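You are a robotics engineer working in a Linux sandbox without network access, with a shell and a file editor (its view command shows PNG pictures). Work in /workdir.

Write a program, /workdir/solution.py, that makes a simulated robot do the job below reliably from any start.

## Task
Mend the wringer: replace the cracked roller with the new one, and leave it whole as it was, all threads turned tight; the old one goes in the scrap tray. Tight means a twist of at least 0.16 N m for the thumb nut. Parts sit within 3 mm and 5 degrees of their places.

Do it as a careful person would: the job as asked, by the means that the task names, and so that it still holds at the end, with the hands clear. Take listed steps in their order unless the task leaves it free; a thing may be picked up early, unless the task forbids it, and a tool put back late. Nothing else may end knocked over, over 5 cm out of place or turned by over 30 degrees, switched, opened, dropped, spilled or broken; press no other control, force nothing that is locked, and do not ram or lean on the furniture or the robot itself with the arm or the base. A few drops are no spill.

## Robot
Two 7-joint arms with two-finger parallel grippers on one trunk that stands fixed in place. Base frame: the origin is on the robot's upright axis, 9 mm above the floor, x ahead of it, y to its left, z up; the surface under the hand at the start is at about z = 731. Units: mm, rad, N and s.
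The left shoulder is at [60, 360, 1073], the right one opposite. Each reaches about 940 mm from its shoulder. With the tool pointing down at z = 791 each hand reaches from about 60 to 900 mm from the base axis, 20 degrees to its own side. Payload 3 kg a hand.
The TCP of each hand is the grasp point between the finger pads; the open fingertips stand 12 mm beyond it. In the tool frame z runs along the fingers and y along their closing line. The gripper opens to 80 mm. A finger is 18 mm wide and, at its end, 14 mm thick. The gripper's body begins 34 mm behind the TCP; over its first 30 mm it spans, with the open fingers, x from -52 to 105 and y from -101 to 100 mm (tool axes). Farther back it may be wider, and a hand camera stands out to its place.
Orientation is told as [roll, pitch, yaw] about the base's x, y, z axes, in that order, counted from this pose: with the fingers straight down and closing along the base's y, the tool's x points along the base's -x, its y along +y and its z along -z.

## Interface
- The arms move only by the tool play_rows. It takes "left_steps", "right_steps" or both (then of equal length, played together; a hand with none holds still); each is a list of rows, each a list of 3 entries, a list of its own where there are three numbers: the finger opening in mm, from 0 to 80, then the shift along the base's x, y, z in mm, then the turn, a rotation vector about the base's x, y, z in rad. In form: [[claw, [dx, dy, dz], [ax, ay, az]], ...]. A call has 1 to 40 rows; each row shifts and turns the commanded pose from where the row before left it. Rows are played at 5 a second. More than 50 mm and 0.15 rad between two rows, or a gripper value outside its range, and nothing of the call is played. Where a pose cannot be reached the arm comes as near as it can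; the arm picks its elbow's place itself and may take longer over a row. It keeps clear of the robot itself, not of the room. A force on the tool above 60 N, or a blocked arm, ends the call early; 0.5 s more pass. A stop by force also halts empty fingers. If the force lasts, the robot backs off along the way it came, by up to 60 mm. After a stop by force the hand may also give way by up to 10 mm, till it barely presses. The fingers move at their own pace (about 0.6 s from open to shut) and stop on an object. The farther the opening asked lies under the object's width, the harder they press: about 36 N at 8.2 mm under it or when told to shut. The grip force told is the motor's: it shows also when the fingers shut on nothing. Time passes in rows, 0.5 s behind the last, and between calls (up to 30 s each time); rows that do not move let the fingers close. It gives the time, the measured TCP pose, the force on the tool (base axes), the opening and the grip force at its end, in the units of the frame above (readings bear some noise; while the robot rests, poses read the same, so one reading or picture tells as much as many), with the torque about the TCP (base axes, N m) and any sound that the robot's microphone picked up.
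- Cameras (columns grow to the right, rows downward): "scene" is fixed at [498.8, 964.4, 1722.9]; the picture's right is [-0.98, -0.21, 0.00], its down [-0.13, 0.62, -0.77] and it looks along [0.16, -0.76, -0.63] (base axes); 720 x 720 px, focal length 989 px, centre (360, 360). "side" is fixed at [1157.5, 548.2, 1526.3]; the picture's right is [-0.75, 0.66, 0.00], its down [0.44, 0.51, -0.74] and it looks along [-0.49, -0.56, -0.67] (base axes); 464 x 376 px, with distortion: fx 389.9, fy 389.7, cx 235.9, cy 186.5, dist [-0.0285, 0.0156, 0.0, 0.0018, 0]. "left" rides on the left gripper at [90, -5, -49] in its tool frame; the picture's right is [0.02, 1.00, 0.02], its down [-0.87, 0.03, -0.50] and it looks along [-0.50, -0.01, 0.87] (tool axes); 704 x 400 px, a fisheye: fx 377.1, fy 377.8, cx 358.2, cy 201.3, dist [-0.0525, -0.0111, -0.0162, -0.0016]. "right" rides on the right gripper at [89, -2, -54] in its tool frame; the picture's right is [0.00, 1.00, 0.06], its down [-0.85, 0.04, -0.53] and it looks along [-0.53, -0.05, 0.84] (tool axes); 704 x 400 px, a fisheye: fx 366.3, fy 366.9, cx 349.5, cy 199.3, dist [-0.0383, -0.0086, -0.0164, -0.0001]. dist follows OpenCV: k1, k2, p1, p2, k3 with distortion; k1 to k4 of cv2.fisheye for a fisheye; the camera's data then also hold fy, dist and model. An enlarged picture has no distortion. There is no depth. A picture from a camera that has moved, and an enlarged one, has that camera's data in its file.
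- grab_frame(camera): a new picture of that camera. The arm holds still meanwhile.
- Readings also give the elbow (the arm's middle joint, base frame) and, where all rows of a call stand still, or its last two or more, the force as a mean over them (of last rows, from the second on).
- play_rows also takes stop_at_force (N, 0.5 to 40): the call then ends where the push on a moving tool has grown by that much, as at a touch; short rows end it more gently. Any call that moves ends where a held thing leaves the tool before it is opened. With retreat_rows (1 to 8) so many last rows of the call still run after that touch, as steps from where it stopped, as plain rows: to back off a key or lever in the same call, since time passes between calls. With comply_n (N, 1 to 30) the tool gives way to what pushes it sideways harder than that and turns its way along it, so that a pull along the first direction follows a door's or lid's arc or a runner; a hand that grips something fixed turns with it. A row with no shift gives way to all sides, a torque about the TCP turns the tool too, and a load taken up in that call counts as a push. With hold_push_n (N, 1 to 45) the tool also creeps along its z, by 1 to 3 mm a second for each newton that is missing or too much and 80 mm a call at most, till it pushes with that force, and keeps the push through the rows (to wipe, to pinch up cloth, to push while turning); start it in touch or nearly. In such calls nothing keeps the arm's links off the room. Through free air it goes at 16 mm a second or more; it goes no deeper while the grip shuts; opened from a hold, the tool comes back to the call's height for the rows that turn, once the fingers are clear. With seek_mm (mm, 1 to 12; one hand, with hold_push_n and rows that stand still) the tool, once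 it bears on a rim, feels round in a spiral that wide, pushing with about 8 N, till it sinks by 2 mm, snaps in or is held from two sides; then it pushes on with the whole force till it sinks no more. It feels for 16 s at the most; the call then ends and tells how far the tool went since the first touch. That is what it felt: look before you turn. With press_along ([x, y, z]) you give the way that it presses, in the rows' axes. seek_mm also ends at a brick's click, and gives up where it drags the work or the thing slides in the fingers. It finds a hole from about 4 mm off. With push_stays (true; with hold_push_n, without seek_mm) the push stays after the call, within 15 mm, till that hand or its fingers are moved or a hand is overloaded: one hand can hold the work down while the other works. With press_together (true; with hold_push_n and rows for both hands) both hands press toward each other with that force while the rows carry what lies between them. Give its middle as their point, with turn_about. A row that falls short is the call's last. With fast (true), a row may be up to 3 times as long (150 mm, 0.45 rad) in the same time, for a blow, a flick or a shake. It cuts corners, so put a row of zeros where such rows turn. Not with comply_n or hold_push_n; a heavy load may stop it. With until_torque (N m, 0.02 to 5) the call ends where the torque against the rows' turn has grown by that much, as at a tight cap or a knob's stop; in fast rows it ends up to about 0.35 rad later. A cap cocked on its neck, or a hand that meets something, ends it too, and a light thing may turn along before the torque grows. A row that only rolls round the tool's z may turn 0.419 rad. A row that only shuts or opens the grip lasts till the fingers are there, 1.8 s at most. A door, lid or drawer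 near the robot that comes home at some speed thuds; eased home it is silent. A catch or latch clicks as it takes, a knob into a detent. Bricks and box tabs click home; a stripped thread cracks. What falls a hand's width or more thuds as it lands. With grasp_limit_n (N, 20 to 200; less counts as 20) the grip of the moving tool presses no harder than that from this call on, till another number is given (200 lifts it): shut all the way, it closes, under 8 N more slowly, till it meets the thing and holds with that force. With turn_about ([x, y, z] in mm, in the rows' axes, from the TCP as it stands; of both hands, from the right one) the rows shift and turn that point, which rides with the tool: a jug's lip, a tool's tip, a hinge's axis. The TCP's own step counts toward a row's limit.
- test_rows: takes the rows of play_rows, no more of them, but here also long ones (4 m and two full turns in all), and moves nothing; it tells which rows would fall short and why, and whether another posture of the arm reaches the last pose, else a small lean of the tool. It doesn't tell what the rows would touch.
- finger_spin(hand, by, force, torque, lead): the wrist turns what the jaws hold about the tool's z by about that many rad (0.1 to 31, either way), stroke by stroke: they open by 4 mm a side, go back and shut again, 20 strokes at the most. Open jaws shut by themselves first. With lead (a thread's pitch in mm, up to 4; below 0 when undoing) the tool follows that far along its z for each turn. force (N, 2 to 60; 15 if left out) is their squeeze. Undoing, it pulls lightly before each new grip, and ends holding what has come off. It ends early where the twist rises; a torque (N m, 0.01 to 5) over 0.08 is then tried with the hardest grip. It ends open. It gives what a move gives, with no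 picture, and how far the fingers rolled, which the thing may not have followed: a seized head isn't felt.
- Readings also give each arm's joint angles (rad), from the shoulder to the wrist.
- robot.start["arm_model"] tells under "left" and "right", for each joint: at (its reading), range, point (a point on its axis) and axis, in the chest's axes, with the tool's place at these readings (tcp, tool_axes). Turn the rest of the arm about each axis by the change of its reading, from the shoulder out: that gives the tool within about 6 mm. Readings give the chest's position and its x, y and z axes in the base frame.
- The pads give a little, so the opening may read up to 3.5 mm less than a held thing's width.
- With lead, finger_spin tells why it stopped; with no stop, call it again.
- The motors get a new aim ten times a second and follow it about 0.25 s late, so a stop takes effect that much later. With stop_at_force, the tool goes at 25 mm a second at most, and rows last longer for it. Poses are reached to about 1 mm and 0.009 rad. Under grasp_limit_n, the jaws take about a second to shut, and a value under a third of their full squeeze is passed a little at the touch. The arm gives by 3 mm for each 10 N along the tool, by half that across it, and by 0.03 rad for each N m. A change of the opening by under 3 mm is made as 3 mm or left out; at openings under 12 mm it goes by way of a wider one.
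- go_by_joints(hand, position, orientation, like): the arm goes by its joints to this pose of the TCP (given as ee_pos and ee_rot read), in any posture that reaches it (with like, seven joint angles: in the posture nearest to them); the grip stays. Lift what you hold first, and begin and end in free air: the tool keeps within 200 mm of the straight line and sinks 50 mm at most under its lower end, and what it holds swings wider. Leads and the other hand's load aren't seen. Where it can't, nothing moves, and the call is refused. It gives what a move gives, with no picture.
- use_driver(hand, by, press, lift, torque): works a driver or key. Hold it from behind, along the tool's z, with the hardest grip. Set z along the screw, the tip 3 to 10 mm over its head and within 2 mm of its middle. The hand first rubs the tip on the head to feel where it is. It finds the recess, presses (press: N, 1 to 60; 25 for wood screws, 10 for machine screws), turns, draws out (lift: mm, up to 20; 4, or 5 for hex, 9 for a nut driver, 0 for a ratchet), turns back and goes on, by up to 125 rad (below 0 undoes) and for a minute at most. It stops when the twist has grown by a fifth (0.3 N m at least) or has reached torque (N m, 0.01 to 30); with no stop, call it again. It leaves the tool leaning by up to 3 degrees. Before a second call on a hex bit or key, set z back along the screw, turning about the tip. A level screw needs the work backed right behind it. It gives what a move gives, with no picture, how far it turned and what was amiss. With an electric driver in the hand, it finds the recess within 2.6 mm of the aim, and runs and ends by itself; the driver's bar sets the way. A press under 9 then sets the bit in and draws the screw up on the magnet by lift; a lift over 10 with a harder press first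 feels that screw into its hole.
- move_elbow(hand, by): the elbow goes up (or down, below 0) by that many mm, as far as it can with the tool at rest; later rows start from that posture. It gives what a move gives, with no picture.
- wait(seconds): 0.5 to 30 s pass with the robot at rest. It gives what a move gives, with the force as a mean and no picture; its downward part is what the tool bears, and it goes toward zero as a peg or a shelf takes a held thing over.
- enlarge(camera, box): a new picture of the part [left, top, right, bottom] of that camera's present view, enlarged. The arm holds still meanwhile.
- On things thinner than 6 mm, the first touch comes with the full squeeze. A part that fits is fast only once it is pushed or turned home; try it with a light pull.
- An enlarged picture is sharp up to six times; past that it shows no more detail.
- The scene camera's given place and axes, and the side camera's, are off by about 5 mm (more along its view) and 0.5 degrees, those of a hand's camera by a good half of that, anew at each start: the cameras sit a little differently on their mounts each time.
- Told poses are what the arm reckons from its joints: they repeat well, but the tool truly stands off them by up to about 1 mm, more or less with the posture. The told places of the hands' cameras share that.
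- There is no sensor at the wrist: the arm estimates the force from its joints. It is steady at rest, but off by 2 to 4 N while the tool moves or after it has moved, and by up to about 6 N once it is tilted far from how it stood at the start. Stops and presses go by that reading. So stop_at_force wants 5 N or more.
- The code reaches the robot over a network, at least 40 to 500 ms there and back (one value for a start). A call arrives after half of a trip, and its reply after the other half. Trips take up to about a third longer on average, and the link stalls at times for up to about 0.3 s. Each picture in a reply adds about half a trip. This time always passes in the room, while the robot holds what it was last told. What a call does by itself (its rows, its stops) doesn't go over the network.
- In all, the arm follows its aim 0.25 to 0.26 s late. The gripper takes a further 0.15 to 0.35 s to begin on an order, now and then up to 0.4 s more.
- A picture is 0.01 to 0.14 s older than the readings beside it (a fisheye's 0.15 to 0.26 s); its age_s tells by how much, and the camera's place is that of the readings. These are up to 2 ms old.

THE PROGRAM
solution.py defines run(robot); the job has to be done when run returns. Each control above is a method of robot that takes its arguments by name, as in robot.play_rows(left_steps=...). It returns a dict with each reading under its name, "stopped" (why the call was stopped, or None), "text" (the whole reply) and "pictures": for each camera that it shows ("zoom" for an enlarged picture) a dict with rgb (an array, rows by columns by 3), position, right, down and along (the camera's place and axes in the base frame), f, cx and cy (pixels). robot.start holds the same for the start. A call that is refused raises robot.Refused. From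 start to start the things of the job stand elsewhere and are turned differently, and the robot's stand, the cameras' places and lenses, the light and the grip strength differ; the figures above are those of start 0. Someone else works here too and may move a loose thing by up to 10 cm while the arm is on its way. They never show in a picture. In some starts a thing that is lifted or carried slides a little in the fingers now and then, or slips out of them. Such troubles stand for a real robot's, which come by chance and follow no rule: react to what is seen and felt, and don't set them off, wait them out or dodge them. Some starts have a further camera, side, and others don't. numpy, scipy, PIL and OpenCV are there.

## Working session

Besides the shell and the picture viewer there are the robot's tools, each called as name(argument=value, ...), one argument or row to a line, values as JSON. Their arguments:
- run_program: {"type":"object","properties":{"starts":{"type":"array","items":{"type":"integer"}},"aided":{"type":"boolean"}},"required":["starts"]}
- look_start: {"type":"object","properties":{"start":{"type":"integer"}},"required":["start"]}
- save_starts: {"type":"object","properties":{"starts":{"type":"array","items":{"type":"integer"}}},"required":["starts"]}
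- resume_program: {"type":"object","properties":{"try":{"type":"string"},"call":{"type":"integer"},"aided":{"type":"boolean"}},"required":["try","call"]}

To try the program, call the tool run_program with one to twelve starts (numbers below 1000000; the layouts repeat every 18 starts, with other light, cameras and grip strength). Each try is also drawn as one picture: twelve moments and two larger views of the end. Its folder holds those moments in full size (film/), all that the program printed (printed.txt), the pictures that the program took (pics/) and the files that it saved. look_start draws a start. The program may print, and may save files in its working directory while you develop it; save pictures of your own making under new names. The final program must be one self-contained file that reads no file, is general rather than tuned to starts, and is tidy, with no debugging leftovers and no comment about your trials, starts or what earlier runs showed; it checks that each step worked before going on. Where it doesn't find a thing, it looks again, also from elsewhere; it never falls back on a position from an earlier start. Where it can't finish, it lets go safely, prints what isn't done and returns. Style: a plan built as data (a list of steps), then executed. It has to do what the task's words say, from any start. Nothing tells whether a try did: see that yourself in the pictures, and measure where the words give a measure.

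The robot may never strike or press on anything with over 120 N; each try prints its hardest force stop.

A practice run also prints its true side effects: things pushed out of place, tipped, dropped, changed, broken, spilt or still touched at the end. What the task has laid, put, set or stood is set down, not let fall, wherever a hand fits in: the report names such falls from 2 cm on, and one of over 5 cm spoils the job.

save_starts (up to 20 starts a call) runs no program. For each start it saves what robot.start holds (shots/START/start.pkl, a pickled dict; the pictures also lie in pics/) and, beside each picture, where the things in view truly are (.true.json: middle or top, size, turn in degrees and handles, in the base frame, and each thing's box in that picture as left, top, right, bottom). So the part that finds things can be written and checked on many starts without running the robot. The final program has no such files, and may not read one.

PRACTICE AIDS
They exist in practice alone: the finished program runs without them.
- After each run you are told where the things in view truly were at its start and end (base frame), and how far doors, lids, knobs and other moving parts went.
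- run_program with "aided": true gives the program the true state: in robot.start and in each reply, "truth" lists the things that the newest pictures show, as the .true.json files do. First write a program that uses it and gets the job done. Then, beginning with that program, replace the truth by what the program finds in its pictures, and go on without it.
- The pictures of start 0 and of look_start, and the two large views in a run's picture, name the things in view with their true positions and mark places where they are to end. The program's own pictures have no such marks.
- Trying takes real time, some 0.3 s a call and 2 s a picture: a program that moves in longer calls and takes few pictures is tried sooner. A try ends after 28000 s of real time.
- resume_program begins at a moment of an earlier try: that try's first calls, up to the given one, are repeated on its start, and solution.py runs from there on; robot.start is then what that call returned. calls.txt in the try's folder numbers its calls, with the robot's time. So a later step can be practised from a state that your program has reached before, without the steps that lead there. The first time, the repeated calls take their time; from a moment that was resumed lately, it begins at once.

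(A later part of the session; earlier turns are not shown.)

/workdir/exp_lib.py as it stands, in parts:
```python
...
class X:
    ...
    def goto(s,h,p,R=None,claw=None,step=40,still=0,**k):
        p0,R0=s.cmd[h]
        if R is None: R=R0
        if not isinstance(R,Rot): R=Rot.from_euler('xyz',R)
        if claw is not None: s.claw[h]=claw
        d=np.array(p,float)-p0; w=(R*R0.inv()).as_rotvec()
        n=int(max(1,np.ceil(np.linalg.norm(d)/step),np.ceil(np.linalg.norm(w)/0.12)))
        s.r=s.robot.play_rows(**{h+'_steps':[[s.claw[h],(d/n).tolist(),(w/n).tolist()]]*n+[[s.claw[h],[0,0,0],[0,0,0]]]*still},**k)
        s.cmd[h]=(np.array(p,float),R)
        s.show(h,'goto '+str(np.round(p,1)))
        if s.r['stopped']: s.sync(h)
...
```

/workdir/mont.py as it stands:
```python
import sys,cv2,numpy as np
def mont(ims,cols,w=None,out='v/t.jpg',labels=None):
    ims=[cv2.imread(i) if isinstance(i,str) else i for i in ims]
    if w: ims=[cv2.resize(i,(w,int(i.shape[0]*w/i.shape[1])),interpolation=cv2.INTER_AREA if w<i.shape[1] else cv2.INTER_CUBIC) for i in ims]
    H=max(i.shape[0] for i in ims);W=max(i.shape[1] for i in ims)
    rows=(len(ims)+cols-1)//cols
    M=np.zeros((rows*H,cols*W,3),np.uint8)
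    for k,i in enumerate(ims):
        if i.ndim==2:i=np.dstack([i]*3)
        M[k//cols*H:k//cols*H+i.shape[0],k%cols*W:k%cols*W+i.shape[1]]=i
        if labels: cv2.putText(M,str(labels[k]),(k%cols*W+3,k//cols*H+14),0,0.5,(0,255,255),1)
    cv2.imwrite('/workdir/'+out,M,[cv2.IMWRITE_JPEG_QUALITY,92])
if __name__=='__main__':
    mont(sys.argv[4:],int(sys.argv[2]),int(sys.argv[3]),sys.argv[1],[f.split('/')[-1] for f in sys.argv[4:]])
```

resume_program(
  try="008_start0",
  call=133,
  aided=true,
)

```text
start 0: the program ran to its end; ended at 452 s after 110 calls; force stops 1, the hardest at 77 N; side effects: none; picture: runs/009_start0/film.png
truly, at the start (base frame, mm): new roller middle [792.0, 205.0, 749.0], turned -101.0 degrees; bearing block middle [792.0, -29.0, 867.0], turned -96.0 degrees; bearing block middle [769.0, -252.0, 867.0], turned -96.0 degrees; pressure bar middle [780.0, -141.0, 897.0], turned -96.0 degrees; thumb nut middle [795.0, 1.0, 910.0], turned -96.0 degrees; thumb nut middle [765.0, -282.0, 910.0], turned -96.0 degrees; cracked roller middle [780.0, -141.0, 839.0], turned -96.0 degrees; scrap tray top [601.0, -423.0, 735.0], turned -106.0 degrees; scrap tray middle [601.0, -423.0, 745.0], turned -106.0 degrees; wringer crank middle [779.0, -158.0, 805.0], turned to -0.0 degrees (shut 0.0, open 360.0)
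truly, at the end (base frame, mm): new roller middle [792.0, 205.0, 749.0], turned -101.0 degrees; bearing block middle [620.0, 1.0, 754.0], turned -96.0 degrees; bearing block middle [665.0, -189.0, 754.0], turned -96.0 degrees; pressure bar middle [740.0, -553.0, 738.0], turned -94.0 degrees; thumb nut middle [641.0, 250.0, 737.0], turned 164.0 degrees; thumb nut middle [601.0, -200.0, 737.0], turned -91.0 degrees; cracked roller middle [601.0, -423.0, 753.0], turned -106.0 degrees; scrap tray top [602.0, -423.0, 735.0], turned -106.0 degrees; scrap tray middle [602.0, -423.0, 745.0], turned -106.0 degrees; wringer crank middle [779.0, -158.0, 805.0], turned to -0.0 degrees (shut 0.0, open 360.0)
truly, parts that move: wringer crank turns from 0 (shut) to 360 (open) degrees: -0 at the start, -0 to -0 on the way, -0 at the end
 ['stops so far: 1, the hardest at 77 N']
goto [ 601. -423.  751.] t 427.7 [602.4, -422.9, 758.8] [0.0, 0.141, 1.284] F [-0.9, -1.7, -2.1] T [0.15, -0.04, -0.16] w 35.8 36.2 stopped in row 6 (right hand): the force on the tool changed by as much as was asked; the commanded pose now lies on the row's line, as far along as the tool got ['stops so far: 1, the hardest at 77 N', "stopped in row 6 (right hand): the force on the tool changed by as much as was asked; the commanded pose now lies on the row's line, as far along as the tool got"]
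goto [ 602.4 -422.9  758.8] t 429.3 [601.6, -423.1, 758.9] [0.0, 0.141, 1.284] F [-0.8, -0.7, -2.1] T [0.14, -0.09, -0.16] w 47.9 0.0 None ['stops so far: 1, the hardest at 77 N']
goto [ 602.4 -422.9  808.8] t 430.3 [601.8, -422.6, 809.3] [-0.002, 0.141, 1.284] F [-0.8, -2.4, -2.0] T [0.38, -0.19, -0.13] w 47.9 0.1 None ['stops so far: 1, the hardest at 77 N']
goto [ 602.4 -422.9  968.8] t 432.0 [601.2, -422.5, 968.9] [-0.002, 0.14, 1.286] F [-1.9, -0.9, -2.4] T [0.06, -0.33, 0.01] w 47.9 0.0 None ['stops so far: 1, the hardest at 77 N']
goto [ 768.5 -252.1  930. ] t 434.1 [767.4, -251.9, 930.5] [-0.002, 0.004, 1.473] F [-1.9, -1.7, -0.8] T [0.25, -0.24, -0.19] w 54.9 0.1 None ['stops so far: 1, the hardest at 77 N']
goto [ 777.  -170.5  930. ] t 435.5 [777.0, -170.5, 929.7] [-0.004, 0.005, 1.471] F [0.0, -0.4, -1.3] T [0.03, -0.22, -0.33] w 54.9 0.1 None ['stops so far: 1, the hardest at 77 N']
goto [ 784.3 -100.9  930. ] t 437.9 [784.5, -100.1, 928.9] [0.001, -0.4, 1.464] F [-0.8, -0.1, 2.0] T [0.03, -0.18, -0.26] w 54.9 0.0 None ['stops so far: 1, the hardest at 77 N']
goto [ 784.3 -100.9  980. ] t 439.1 [783.9, -100.0, 979.2] [0.001, -0.4, 1.464] F [-0.4, 0.6, -0.6] T [0.17, -0.06, -0.26] w 54.9 0.1 None ['stops so far: 1, the hardest at 77 N']
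goto [ 520 -400 1050] t 443.1 [521.1, -398.8, 1049.1] [-0.003, -0.002, 0.0] F [-0.4, -1.3, -0.5] T [0.0, -0.3, -0.21] w 79.9 0.1 None ['stops so far: 1, the hardest at 77 N']
goto [792 205 850] t 446.7 [791.9, 204.7, 851.3] [0.0, 0.002, -1.766] F [-0.5, -0.5, 0.3] T [-0.06, -0.09, -0.08] w 79.9 0.0 None ['stops so far: 1, the hardest at 77 N']
goto [792. 205. 980.] t 448.6 [791.9, 205.8, 980.0] [0.0, 0.0, -1.761] F [0.6, -0.7, -1.1] T [0.07, 0.1, -0.26] w 79.9 0.1 None ['stops so far: 1, the hardest at 77 N']
goto [ 520  400 1050] t 452.2 [520.0, 399.8, 1050.5] [0.007, 0.0, 0.004] F [0.7, -0.8, -0.5] T [-0.05, -0.03, -0.07] w 79.9 0.0 None ['stops so far: 1, the hardest at 77 N']
```

```bash
cd /workdir; cut -c1-190 runs/009_start0/printed.txt | sed 's/play_rows//; s/None \[\]//; s/, /,/g; s/stopped in.*/STOP/; s/T \[[^]]*\]//' | grep -E "STOP| 3[56]\.[0-9] $|Error"; ls runs/009_start0/pics/*zoom.png | wc -l
```

```text
goto [ 765.3 -282.2  924.3] t 294.5 [764.9,-282.1,923.9] [-0.004,0.002,-0.003] F [-2.2,-3.2,0.2]  w 27.2 36.8 
goto [ 765.3 -282.2  954.3] t 296.1 [765.4,-281.4,954.4] [-0.004,0.002,-0.002] F [-1.5,-0.4,0.3]  w 27.2 36.3 
goto [ 600. -200.  960.] t 297.9 [599.5,-199.9,958.9] [0.005,-0.002,-0.002] F [0.3,-1.3,-2.3]  w 27.2 36.0 
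goto [ 600. -200.  751.] t 299.8 [600.4,-199.5,751.8] [0.005,-0.004,-0.002] F [-1.0,-0.5,-0.4]  w 27.2 36.1 
goto [ 600. -200.  740.] t 302.1 [600.7,-199.4,743.7] [0.005,-0.002,-0.002] F [-0.1,-0.2,-1.2]  w 27.2 35.6 STOP
goto [7.950e+02 8.000e-01 9.263e+02] t 317.4 [794.9,0.8,925.6] [0.003,-0.346,-0.398] F [-0.4,0.6,-0.4]  w 26.5 36.1 
goto [7.950e+02 8.000e-01 9.563e+02] t 319.1 [794.5,-0.3,955.6] [0.002,-0.344,-0.398] F [-0.5,-1.5,-2.2]  w 26.5 36.1 
goto [640. 250. 960.] t 321.8 [638.7,248.4,960.6] [0.0,-0.353,0.0] F [-1.1,-0.2,-0.5]  w 26.5 36.3 
goto [640. 250. 753.] t 323.6 [640.2,249.7,753.3] [0.0,-0.354,-0.002] F [0.0,-0.8,-0.5]  w 26.5 35.8 
goto [640. 250. 742.] t 325.9 [640.3,250.4,745.7] [0.0,-0.353,-0.002] F [-0.4,0.0,0.1]  w 26.5 36.2 STOP
goto [ 773.2 -207.3  899. ] t 342.1 [772.7,-207.5,898.7] [0.002,-0.005,1.468] F [-1.1,-1.8,-0.3]  w 29.5 36.2 
goto [ 773.2 -207.3  944. ] t 345.0 [772.7,-207.0,943.2] [0.002,-0.003,1.468] F [-1.4,0.0,0.1]  w 29.5 35.7 
goto [ 735. -620.  960.] t 348.1 [734.1,-620.0,959.7] [0.0,-0.003,1.503] F [-1.9,1.3,-0.5]  w 29.5 35.8 
goto [ 735. -620.  746.] t 350.1 [734.9,-618.3,746.5] [-0.002,-0.005,1.501] F [-1.3,0.7,0.7]  w 29.5 35.9 
goto [ 735. -620.  735.] t 351.8 [734.8,-619.0,743.7] [-0.002,-0.005,1.501] F [-1.0,-1.1,-0.2]  w 29.5 35.4 STOP
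goto [ 768.5 -252.1  886. ] t 367.4 [767.9,-252.6,886.4] [-0.003,0.003,1.464] F [-0.3,-0.1,-0.2]  w 25.5 35.9 
goto [ 768.5 -252.1  956. ] t 371.0 [767.9,-253.2,955.5] [-0.003,0.003,1.464] F [0.2,-1.3,-1.1]  w 25.5 35.5 
goto [ 665. -190.  960.] t 373.2 [664.1,-190.9,958.6] [-0.002,0.005,1.464] F [-0.9,-0.3,-1.6]  w 25.5 36.3 
goto [ 665. -190.  783.] t 374.9 [665.6,-189.8,814.1] [0.002,-0.002,1.466] F [1.3,-0.2,-0.4]  w 25.5 36.5 STOP
goto [ 665. -190.  772.] t 376.6 [665.6,-189.4,812.8] [-0.011,0.0,1.461] F [-1.7,0.0,-0.3]  w 25.5 36.2 STOP
goto [620.   0. 774.] t 395.6 [620.3,-0.2,779.4] [0.0,-0.349,1.468] F [-0.2,-0.7,0.8]  w 25.2 36.1 STOP
goto [ 601. -423.  751.] t 427.7 [602.4,-422.9,758.8] [0.0,0.141,1.284] F [-0.9,-1.7,-2.1]  w 35.8 36.2 STOP
34
```

```bash
cd /workdir; python3 - <<'E'
import pickle,cv2
from mont import mont
L=pickle.load(open('runs/009_start0/log.pkl','rb'))
print([(i,l[0],l[1]) for i,l in enumerate(L)])
def M(ix,out,c=4,w=470): mont([L[i][2]['pictures']['zoom']['rgb'][...,::-1].copy() for i in ix],c,w,out,[f'{i} {L[i][0]} {L[i][1]}' for i in ix])
M([0,2,3,4,5,8,9,10,11,13,14,16],'v/a.jpg')
M([18,19,20,21,22,23,24,27,29,30,31,32],'v/b.jpg')
M([6,7,12,15,25,26,28,33],'v/c.jpg')
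E
```

```text
[(0, 'nut held', 'right'), (1, 'put', 'right'), (2, 'nut held', 'left'), (3, 'put', 'left'), (4, 'bar', 'right'), (5, 'bar gripped', 'right'), (6, '', 'scene'), (7, '', 'side'), (8, 'bar held', 'right'), (9, 'put', 'right'), (10, 'block', 'right'), (11, 'block', 'right'), (12, '', 'side'), (13, 'block held', 'right'), (14, '', 'scene'), (15, '', 'side'), (16, 'put', 'right'), (17, 'block', 'right'), (18, 'block held', 'right'), (19, 'put', 'right'), (20, 'seat', 'right'), (21, 'seat top', 'right'), (22, 'seat', 'right'), (23, 'old', 'right'), (24, 'roller gripped', 'right'), (25, '', 'side'), (26, '', 'scene'), (27, 'roller held', 'right'), (28, 'put', 'right'), (29, 'empty', 'right'), (30, 'empty top', 'right'), (31, 'empty far', 'right'), (32, 'new', 'left'), (33, 'new end', 'left')]
```

View /workdir/v/a.jpg

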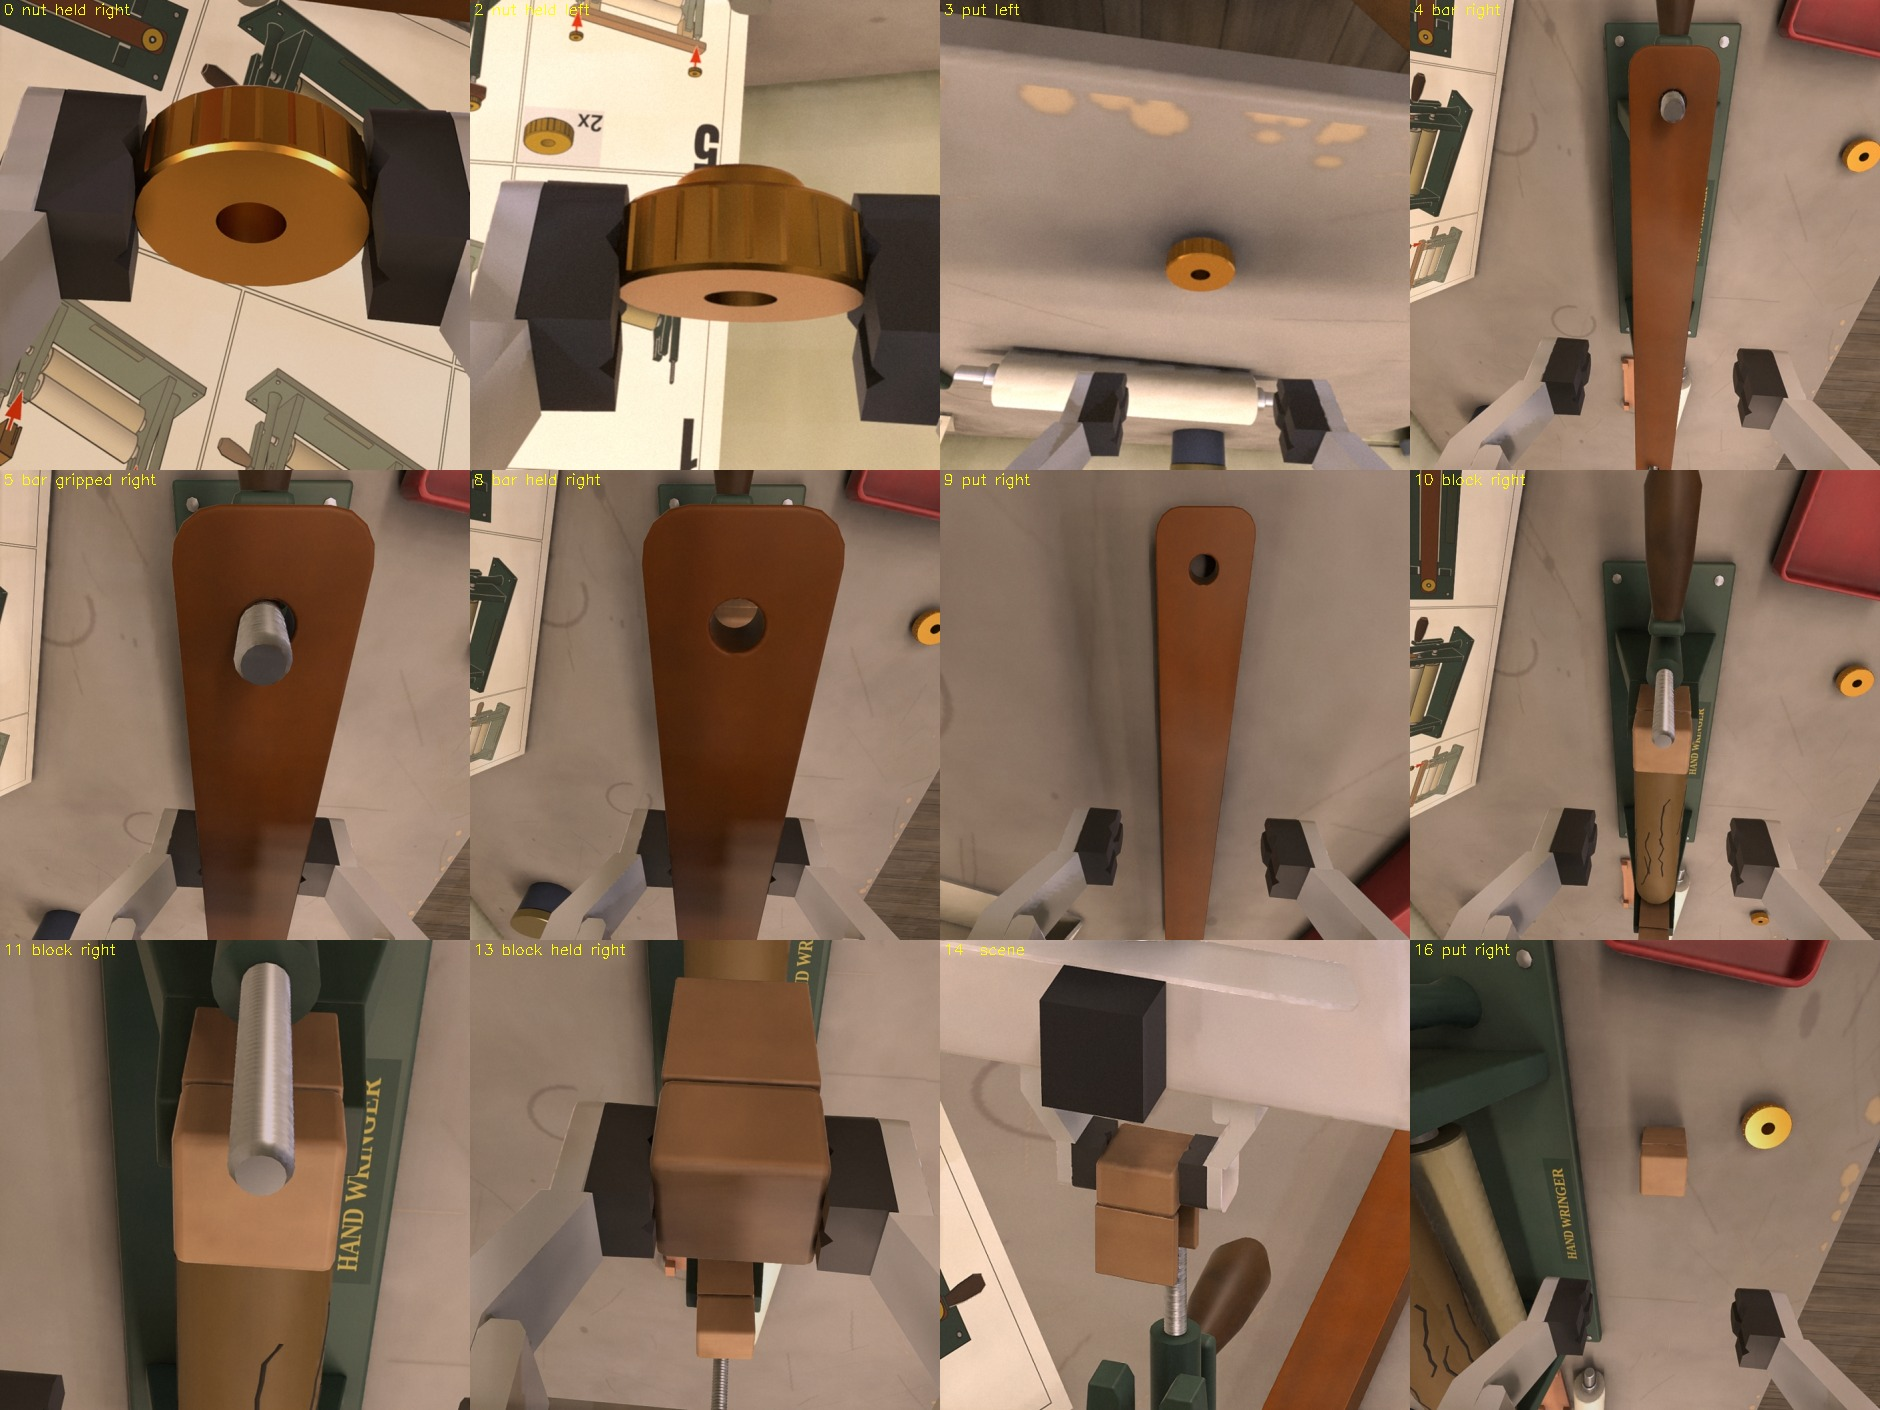

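View /workdir/v/b.jpg

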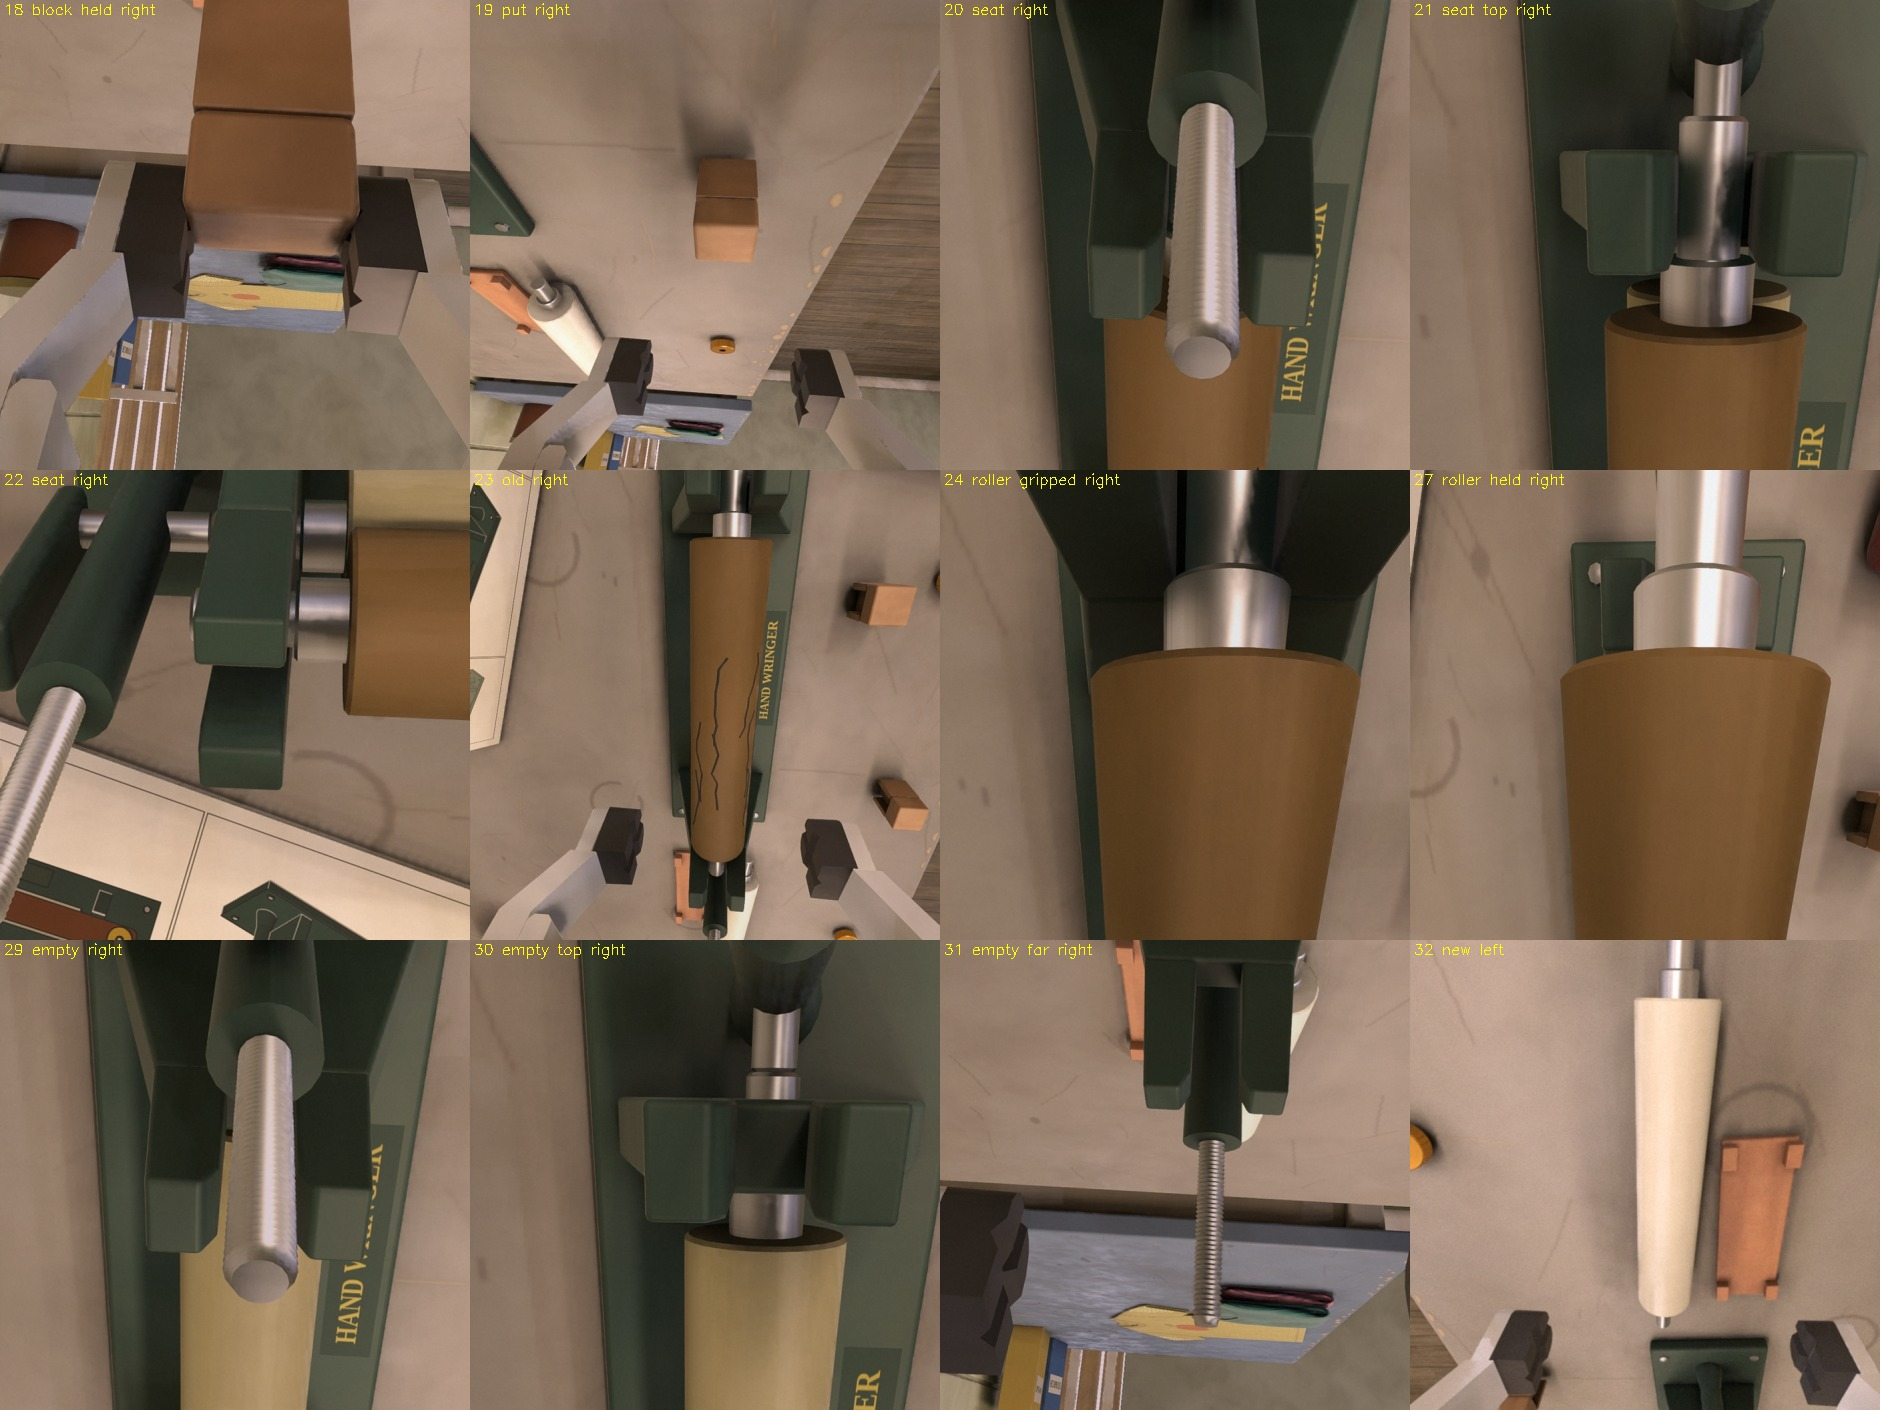

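View /workdir/v/c.jpg

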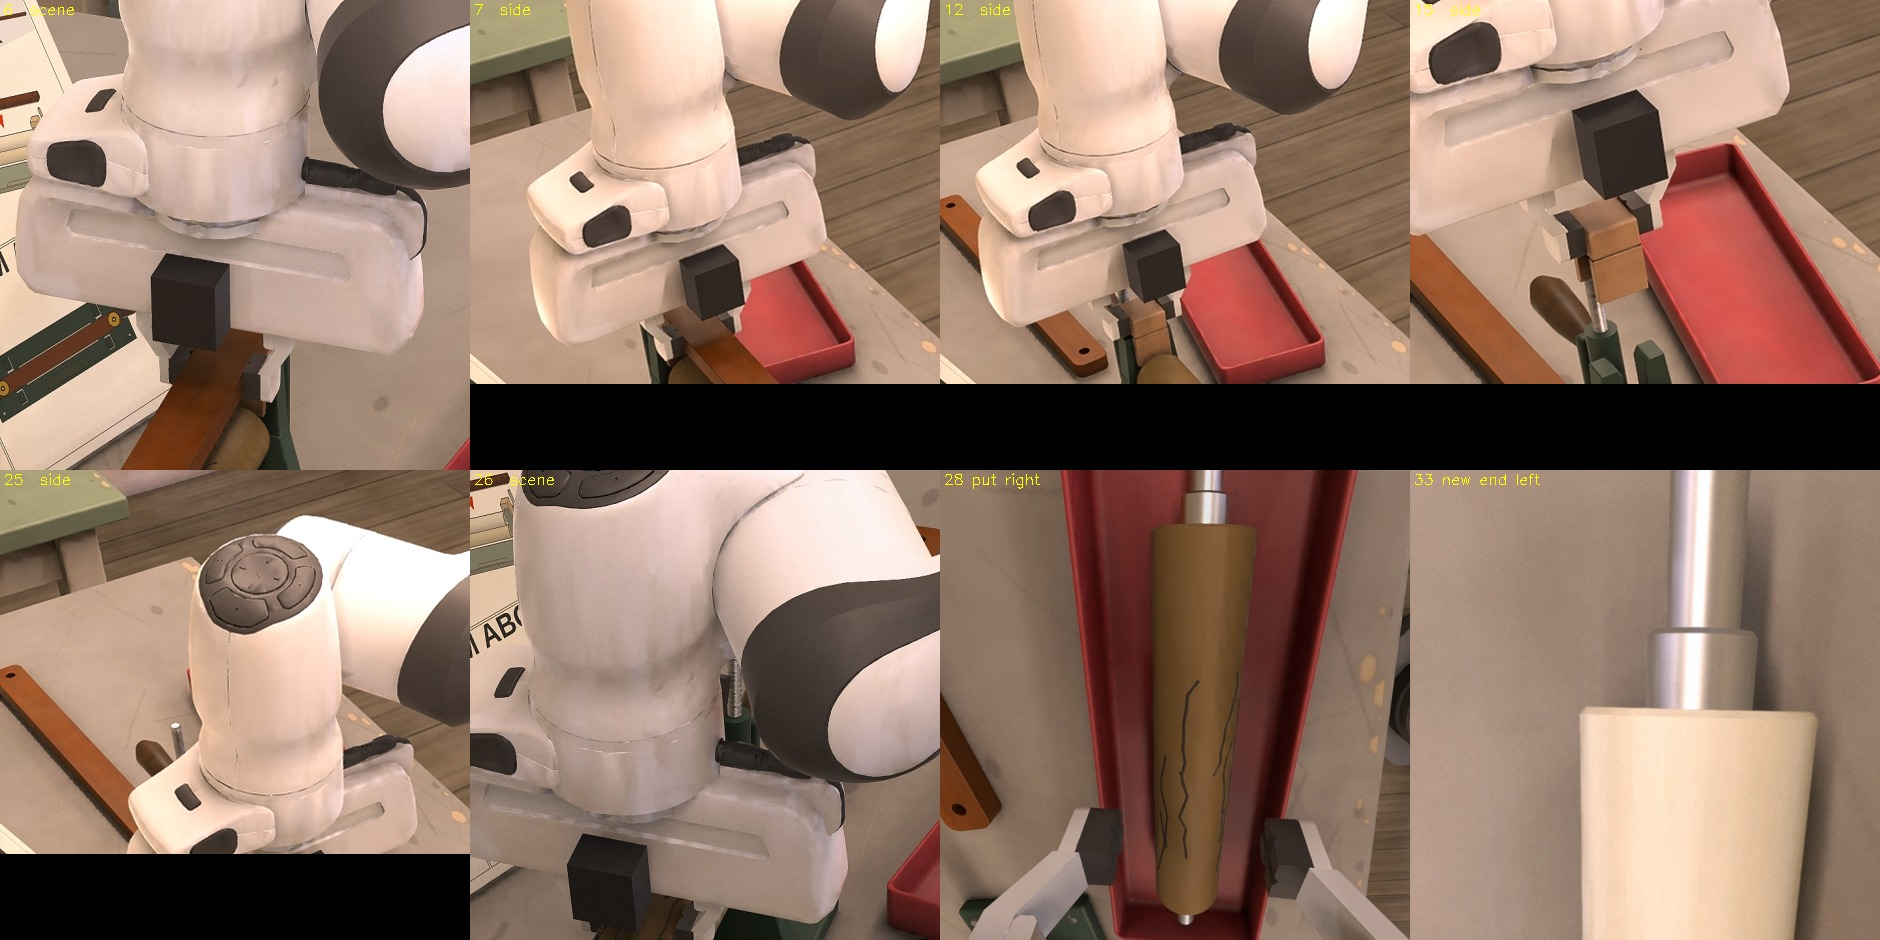

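```bash
cd /workdir
mkdir -p src; cat > src/a_geometry.py <<'E'
"""Mend the hand wringer: swap its cracked roller for the new one.

Every part is found by fitting its outline to pictures of the hand cameras, on the
bench before it is gripped and again in the fingers before it is fitted.
Lengths are in mm, angles in rad; poses are 4 x 4 matrices in the base frame.
"""
import itertools

import cv2
import numpy as np
from scipy.spatial.transform import Rotation

HANDS = ("left", "right")
UP = np.array([0.0, 0.0, 1.0])


class Trouble(Exception):
    """A step cannot be finished."""


class Lost(Trouble):
    """The part is no longer in the fingers."""


# ---------------------------------------------------------------- poses

def shift(x=0.0, y=0.0, z=0.0):
    pose = np.eye(4)
    pose[:3, 3] = x, y, z
    return pose


def turn(x=0.0, y=0.0, z=0.0):
    pose = np.eye(4)
    pose[:3, :3] = Rotation.from_rotvec([x, y, z]).as_matrix()
    return pose


def inv(pose):
    return np.linalg.inv(pose)


def apply(pose, points):
    return np.asarray(points, float) @ pose[:3, :3].T + pose[:3, 3]


def place(pose):
    return pose[:3, 3].copy()


def heading(pose):
    return float(np.arctan2(pose[1, 0], pose[0, 0]))


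def raised(pose, by):
    return shift(z=by) @ pose


def at_height(pose, z):
    return raised(pose, z - pose[2, 3])


def nudged(pose, step):
    """The pose shifted by step[:3] and turned about its own origin by step[3:], in base axes."""
    out = turn(*step[3:]) @ pose
    out[:3, 3] = pose[:3, 3] + step[:3]
    return out


def gap(start, end):
    """The step that nudges start into end."""
    spin = Rotation.from_matrix(end[:3, :3] @ start[:3, :3].T).as_rotvec()
    return np.r_[end[:3, 3] - start[:3, 3], spin]


def wrap(angle):
    return (angle + np.pi) % (2 * np.pi) - np.pi


def norm(vectors):
    return np.linalg.norm(vectors, axis=-1)


def ring(radius, z, count=48):
    angles = np.arange(count) * 2 * np.pi / count
    return np.c_[radius * np.cos(angles), radius * np.sin(angles), np.full(count, float(z))]


def drum(radius, low, high, bevel):
    """Corners of a cylinder about z with bevelled rims."""
    return np.vstack([ring(radius - bevel, low), ring(radius, low + bevel),
                      ring(radius, high - bevel), ring(radius - bevel, high)])


def box(xs, ys, zs):
    return np.array(list(itertools.product(xs, ys, zs)), float)


def slab(length, width, low, high, corner, bevel):
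    """Corners of a box with rounded upright edges and bevelled rims."""
    points = apply(turn(z=np.pi / 48), drum(corner, low, high, bevel))
    points[:, :2] += np.sign(points[:, :2]) * [length / 2 - corner, width / 2 - corner]
    return points

E
cat > src/b_vision.py <<'E'

# ---------------------------------------------------------------- pictures

def camera_pose(picture):
    axes = np.column_stack([picture["right"], picture["down"], picture["along"]])
    pose = shift(*picture["position"])
    pose[:3, :3] = Rotation.from_matrix(axes).as_matrix()
    return pose


def to_pixels(lens, points):
    """Pixels of points that are given in the camera's axes."""
    side = np.maximum(norm(points[..., :2]), 1e-9)
    if lens.get("model") == "fisheye":
        angle = np.arctan2(side, points[..., 2])
        bent = angle * np.polyval([*lens["dist"][::-1], 1.0], np.minimum(angle, 1.2) ** 2)
    else:
        bent = side / np.maximum(points[..., 2], 0.02 * side)
        if "dist" in lens:
            bent = bent * np.polyval([lens["dist"][1], lens["dist"][0], 1.0], np.minimum(bent, 1.0) ** 2)
    focal = [lens["f"], lens.get("fy", lens["f"])]
    return points[..., :2] * (bent / side)[..., None] * focal + [lens["cx"], lens["cy"]]


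def sample(image, pixels):
    """Values of an image at a table of pixels."""
    return cv2.remap(image, pixels.astype(np.float32), None, cv2.INTER_LINEAR, borderMode=cv2.BORDER_REPLICATE)


def ramp(values, zero, one):
    return np.clip((values - zero) / (one - zero), 0, 1).astype(np.float32)


def within(corners, pixels, margin=0.0):
    """Which pixels lie in the convex hull of the corners, grown by the margin."""
    hull = cv2.convexHull(corners.astype(np.float32))[:, 0].astype(float)
    sides = np.roll(hull, -1, 0) - hull
    outward = sides[:, ::-1] * [1, -1] / np.maximum(norm(sides), 1e-9)[:, None]
    return (pixels @ outward.T - (hull * outward).sum(1)).max(-1) < margin


class View:
    """A picture with its camera. Its tones are brightness, redness and yellowness, all logarithmic."""

    def __init__(self, picture, correction=np.eye(4), screens=()):
        self.lens = picture
        self.told = camera_pose(picture)
        self.pose = self.told @ correction
        self.screens = list(screens)
        smooth = cv2.GaussianBlur(np.asarray(picture["rgb"], np.float32), (0, 0), 1.0)
        red, green, blue = np.moveaxis(np.log(smooth + 10), 2, 0)
        self.tones = np.dstack([(red + green) / 2, 2 * (red - green), 1.5 * (green - blue)])
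        self.size = np.array(self.tones.shape[1::-1])

    def pixels(self, points):
        return to_pixels(self.lens, apply(inv(self.pose), points))

    def shows(self, pixels, margin=4):
        """Which pixels are in the picture and not behind a screen such as a finger."""
        seen = ((pixels > margin) & (pixels < self.size - 1 - margin)).all(-1)
        for screen in self.screens:
            seen &= ~within(self.pixels(screen), pixels)
        return seen

    def on_level(self, pixels, z):
        """Where the rays of these pixels of an enlarged picture meet the level z."""
        flat = (np.asarray(pixels, float) - [self.lens["cx"], self.lens["cy"]]) / self.lens["f"]
        rays = np.concatenate([flat, np.ones_like(flat[..., :1])], -1) @ self.pose[:3, :3].T
        return place(self.pose) + rays * (z - self.pose[2, 3]) / np.minimum(rays[..., 2:], -1e-3)


class Shape:
    """Convex solids, the flat marks on them (loop and the way it faces) and a test of their colour."""

    def __init__(self, solids, marks=(), tint=None):
        self.solids, self.marks, self.tint = solids, marks, tint

    def scaled(self, by):
        return Shape([s * by for s in self.solids], [(m * by, way) for m, way in self.marks], self.tint)

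    def likeness(self, view):
        return self.tint(view.tones) if self.tint else np.ones(view.tones.shape[:2], np.float32)

    def outline(self, view, pose, count):
        """Points on the visible edges, and beside each a point 1 mm farther out, in the shape's axes."""
        eye = inv(pose) @ view.pose
        hulls = [view.pixels(apply(pose, solid)) for solid in self.solids]
        marks = [m for m, way in self.marks if (place(eye) - m[0]) @ way > 0.15 * norm(place(eye) - m[0])]
        points, outward, weights = [np.zeros((0, 3))], [np.zeros((0, 2))], [np.zeros(0)]
        for number, corners in enumerate([*self.solids, *marks]):
            flat = view.pixels(apply(pose, corners)).astype(np.float32)
            loop = corners[cv2.convexHull(flat, returnPoints=False)[:, 0]]
            loop = np.vstack([loop, loop[:1]])
            along = np.r_[0, np.cumsum(norm(np.diff(loop, axis=0)))]
            stations = np.linspace(0, along[-1], int(np.clip(2 * along[-1], 60, 900)))
            dense = np.column_stack([np.interp(stations, along, loop[:, k]) for k in range(3)])
            pixels = view.pixels(apply(pose, dense))
            sides = np.diff(pixels, axis=0)
            keep = view.shows(pixels[:-1]) & (norm(sides) > 1e-6)
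            if number < len(hulls):
                for other in hulls[:number] + hulls[number + 1:]:
                    keep &= ~within(other, pixels[:-1], 1.0)
            points.append(dense[:-1][keep])
            outward.append(sides[keep][:, ::-1] * [1, -1] / norm(sides[keep])[:, None])
            weights.append(norm(sides[keep]))
        points, outward, weights = np.vstack(points), np.vstack(outward), np.cumsum(np.concatenate(weights))
        if len(points) < 12:
            return None
        chosen = np.searchsorted(weights, (np.arange(count) + 0.5) / count * weights[-1])
        return points[chosen], points[chosen] + outward[chosen] @ eye[:3, :2].T


def freedoms(shifts=(), turns=()):
    """The steps that a fit may take: shifts along some directions, turns about others."""
    return np.array([[*d, 0, 0, 0] for d in shifts] + [[0, 0, 0, *d] for d in turns], float)


def contrast(view, likeness, edge, pose, steps, slack):
    """For each step from the pose: how well the outline parts the shape's colour from another."""
    spins = Rotation.from_rotvec(steps[:, 3:]).as_matrix() @ pose[:3, :3]
    origins = (place(pose) + steps[:, :3])[:, None]
    reach = slack * (edge[1] - edge[0])
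    inner = view.pixels((edge[0] - reach) @ spins.transpose(0, 2, 1) + origins)
    outer = view.pixels((edge[0] + reach) @ spins.transpose(0, 2, 1) + origins)
    differs = ramp(norm(sample(view.tones, inner) - sample(view.tones, outer)), 0.04, 0.3)
    alike = sample(likeness, inner) * (1 - 0.5 * sample(likeness, outer))
    return (alike * differs * ((inner > 0) & (inner < view.size)).all(-1)).mean(1)


def search(view, shape, pose, ways, spans, slacks):
    """Try a grid of steps from the pose, then ever finer grids about the best one."""
    likeness = shape.likeness(view)
    spans = np.array(spans, float)
    for slack in slacks:
        edge = shape.outline(view, pose, 90)
        if edge is None:
            break
        lever = np.percentile(norm(edge[0]), 80)
        strides = slack / (norm(ways[:, :3]) + lever * norm(ways[:, 3:]))
        counts = np.minimum(np.ceil(spans / strides), 14).astype(int)
        grid = np.array(list(itertools.product(*[np.linspace(-1, 1, 2 * n + 1) for n in counts])))
        steps = (grid * spans) @ ways
        merit = contrast(view, likeness, edge, pose, steps, slack) - 0.005 * norm(grid)
        pose = nudged(pose, steps[np.argmax(merit)])
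        spans = np.minimum(spans, 2.5 * spans / counts)
    return pose


def match_edges(view, shape, pose, slack):
    """Outline points, their normals in the picture, the nearest sharp edges and which were found."""
    edge = shape.outline(view, pose, 160)
    if edge is None:
        return np.zeros((0, 3)), np.zeros((0, 2)), np.zeros((0, 2)), np.zeros(0, bool)
    pixels = view.pixels(apply(pose, edge[0]))
    normals = view.pixels(apply(pose, edge[1])) - pixels
    per_mm = norm(normals)[:, None]
    normals /= per_mm
    reach = np.maximum(slack * per_mm, 2.5)
    offsets = np.arange(-np.ceil(reach.max()) - 2, np.ceil(reach.max()) + 3)
    profile = sample(view.tones, pixels[:, None] + offsets[:, None] * normals[:, None])
    slope = norm(profile[:, 2:] - profile[:, :-2])
    before, middle, after = slope[:, :-2], slope[:, 1:-1], slope[:, 2:]
    offsets = offsets[2:-2]
    peaks = (middle >= before) & (middle > after) & (middle > 0.045) & (np.abs(offsets) <= reach)
    merit = peaks * np.sqrt(np.minimum(middle, 0.5)) * (1 - 0.5 * np.abs(offsets) / reach)
    best = np.arange(len(pixels)), merit.argmax(1)
    bend = np.maximum(2 * middle[best] - before[best] - after[best], 1e-6)
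    found = offsets[best[1]] + np.clip((after[best] - before[best]) / (2 * bend), -0.5, 0.5)
    return edge[0], normals / per_mm, pixels + found[:, None] * normals, peaks[best]


def robust_step(misses, probes, slack, stiffness):
    """One damped Gauss-Newton step on a function of some numbers that gives misses in mm."""
    now = misses(np.zeros(len(probes)))
    slopes = np.column_stack([(misses(probe) - now) / probe.sum() for probe in np.diag(probes)])
    step = np.zeros(len(probes))
    for _ in range(4):
        weighted = slopes.T / (1 + ((now + slopes @ step) / (0.3 * slack)) ** 2)
        step = -np.linalg.solve(weighted @ slopes + np.diag(stiffness), weighted @ now)
    return step


def refine(views, shape, pose, ways, slacks=(1.6, 1.2, 0.8, 0.6)):
    """Draw the outline onto the edges in the views. Gives the pose and the share of the outline that fits."""
    probes = np.where(norm(ways[:, :3]) > 0, 0.05, 0.0005)
    share = 0.0
    for slack in slacks:
        matches = [match_edges(view, shape, pose, slack) for view in views]
        if sum(found.sum() for *_, found in matches) < 20:
            return pose, 0.0

        def misses(step):
            moved = nudged(pose, step @ ways)
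            return np.concatenate([((view.pixels(apply(moved, points)) - targets) * normals).sum(1)[found]
                                   for view, (points, normals, targets, found) in zip(views, matches)])

        step = robust_step(misses, probes, slack, (0.01 / probes) ** 2)
        share = (np.abs(misses(step)) < 0.8 * slack).sum() / sum(len(found) for *_, found in matches)
        pose = nudged(pose, step @ ways)
    return pose, share


def fit(view, shape, pose, ways, spans):
    """The pose of the shape near the given one, and how sure that is, from 0 to 1."""
    pose = search(view, shape, pose, ways, spans, (3.0, 1.5, 0.8))
    pose, share = refine([view], shape, pose, ways)
    edge = shape.outline(view, pose, 120)
    if edge is None:
        return pose, 0.0
    return pose, float(np.sqrt(share * contrast(view, shape.likeness(view), edge, pose, np.zeros((1, 6)), 1.2)[0]))

E
cat > dev.py <<'E'
import glob,pickle
exec(''.join(open(f).read() for f in sorted(glob.glob('/workdir/src/[a-y]_*.py'))))
from mont import mont
np.set_printoptions(precision=2,suppress=True,linewidth=160)
def draw(view,items,crop=False):
    im=np.ascontiguousarray(view.lens['rgb'][...,::-1]).copy(); allp=[]
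    for s in view.screens:
        cv2.polylines(im,[cv2.convexHull(np.clip(view.pixels(s),-1e4,1e4).astype(np.int32))],True,(255,0,0),1)
    for k,(shape,pose) in enumerate(items):
        e=shape.outline(view,pose,200)
        if e is None: continue
        p=view.pixels(apply(pose,e[0])); allp.append(p)
        for q in p: cv2.circle(im,tuple(np.round(q*16).astype(int)),20,[(0,255,0),(255,255,0),(255,0,255)][k%3],-1,cv2.LINE_AA,4)
    if crop and allp:
        p=np.vstack(allp); c=(p.min(0)+p.max(0))/2; r=min(352,(p.max(0)-p.min(0)).max()/2+25); c=np.clip(c,r,704-r)
        im=cv2.resize(im[int(c[1]-r):int(c[1]+r),int(c[0]-r):int(c[0]+r)],(704,704))
    return im
E
cat > t1.py <<'E'
from dev import *
L=pickle.load(open('runs/008_start0/log.pkl','rb'))
print([(i,l[0],l[1]['pictures']['zoom']['f']) for i,l in enumerate(L)])
nut=Shape([drum(15,4,13,0.8)],[(ring(14.2,13),UP)])
ims=[];out={}
for h,ix,N in(('right',range(3,8),[765.3,-282.2,904]),('left',range(11,16),[795,.9,904])):
    V=[View(L[i][1]['pictures']['zoom']) for i in ix]; sh=nut.scaled(.935)
    for v in V:
        p,q=fit(v,sh,shift(*N),freedoms(np.eye(3)),[8,8,6]); print(h,place(p),q); ims.append(draw(v,[(sh,p)],True))
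mont(ims,5,380,'v/a.jpg')
E
time python3 t1.py
```

```text
[(0, 'right', 698.8), (1, 'right', 164.1), (2, 'right', 700.0), (3, 'right', 1836.6), (4, 'right', 1555.5), (5, 'right', 2219.4), (6, 'right', 1849.5), (7, 'right', 2270.5), (8, 'right', 164.1), (9, 'right', 1099.6), (10, 'right', 1472.7), (11, 'left', 1532.8), (12, 'left', 2046.4), (13, 'left', 2331.0), (14, 'left', 1457.6), (15, 'left', 2051.7), (16, 'left', 164.1), (17, 'left', 1134.5), (18, 'left', 1277.0)]
right [ 765.62 -283.04  906.7 ] 0.7071067811865476
right [ 766.8  -282.17  906.53] 0.698510983220967
right [ 766.63 -281.92  906.76] 0.6853611500260502
right [ 765.8  -281.47  906.94] 0.7042861264054457
right [ 764.74 -280.52  908.01] 0.7065758476700614
left [794.6    3.54 899.94] 0.6902760044620292
left [797.88   1.37 899.86] 0.6978261922201088
left [797.5    1.67 898.97] 0.692504921544486
left [794.22   2.53 904.63] 0.6834334776868572
left [791.87  -1.46 901.06] 0.6937218462755804
real	0m1.552s
user	0m1.252s
sys	0m0.247s
```

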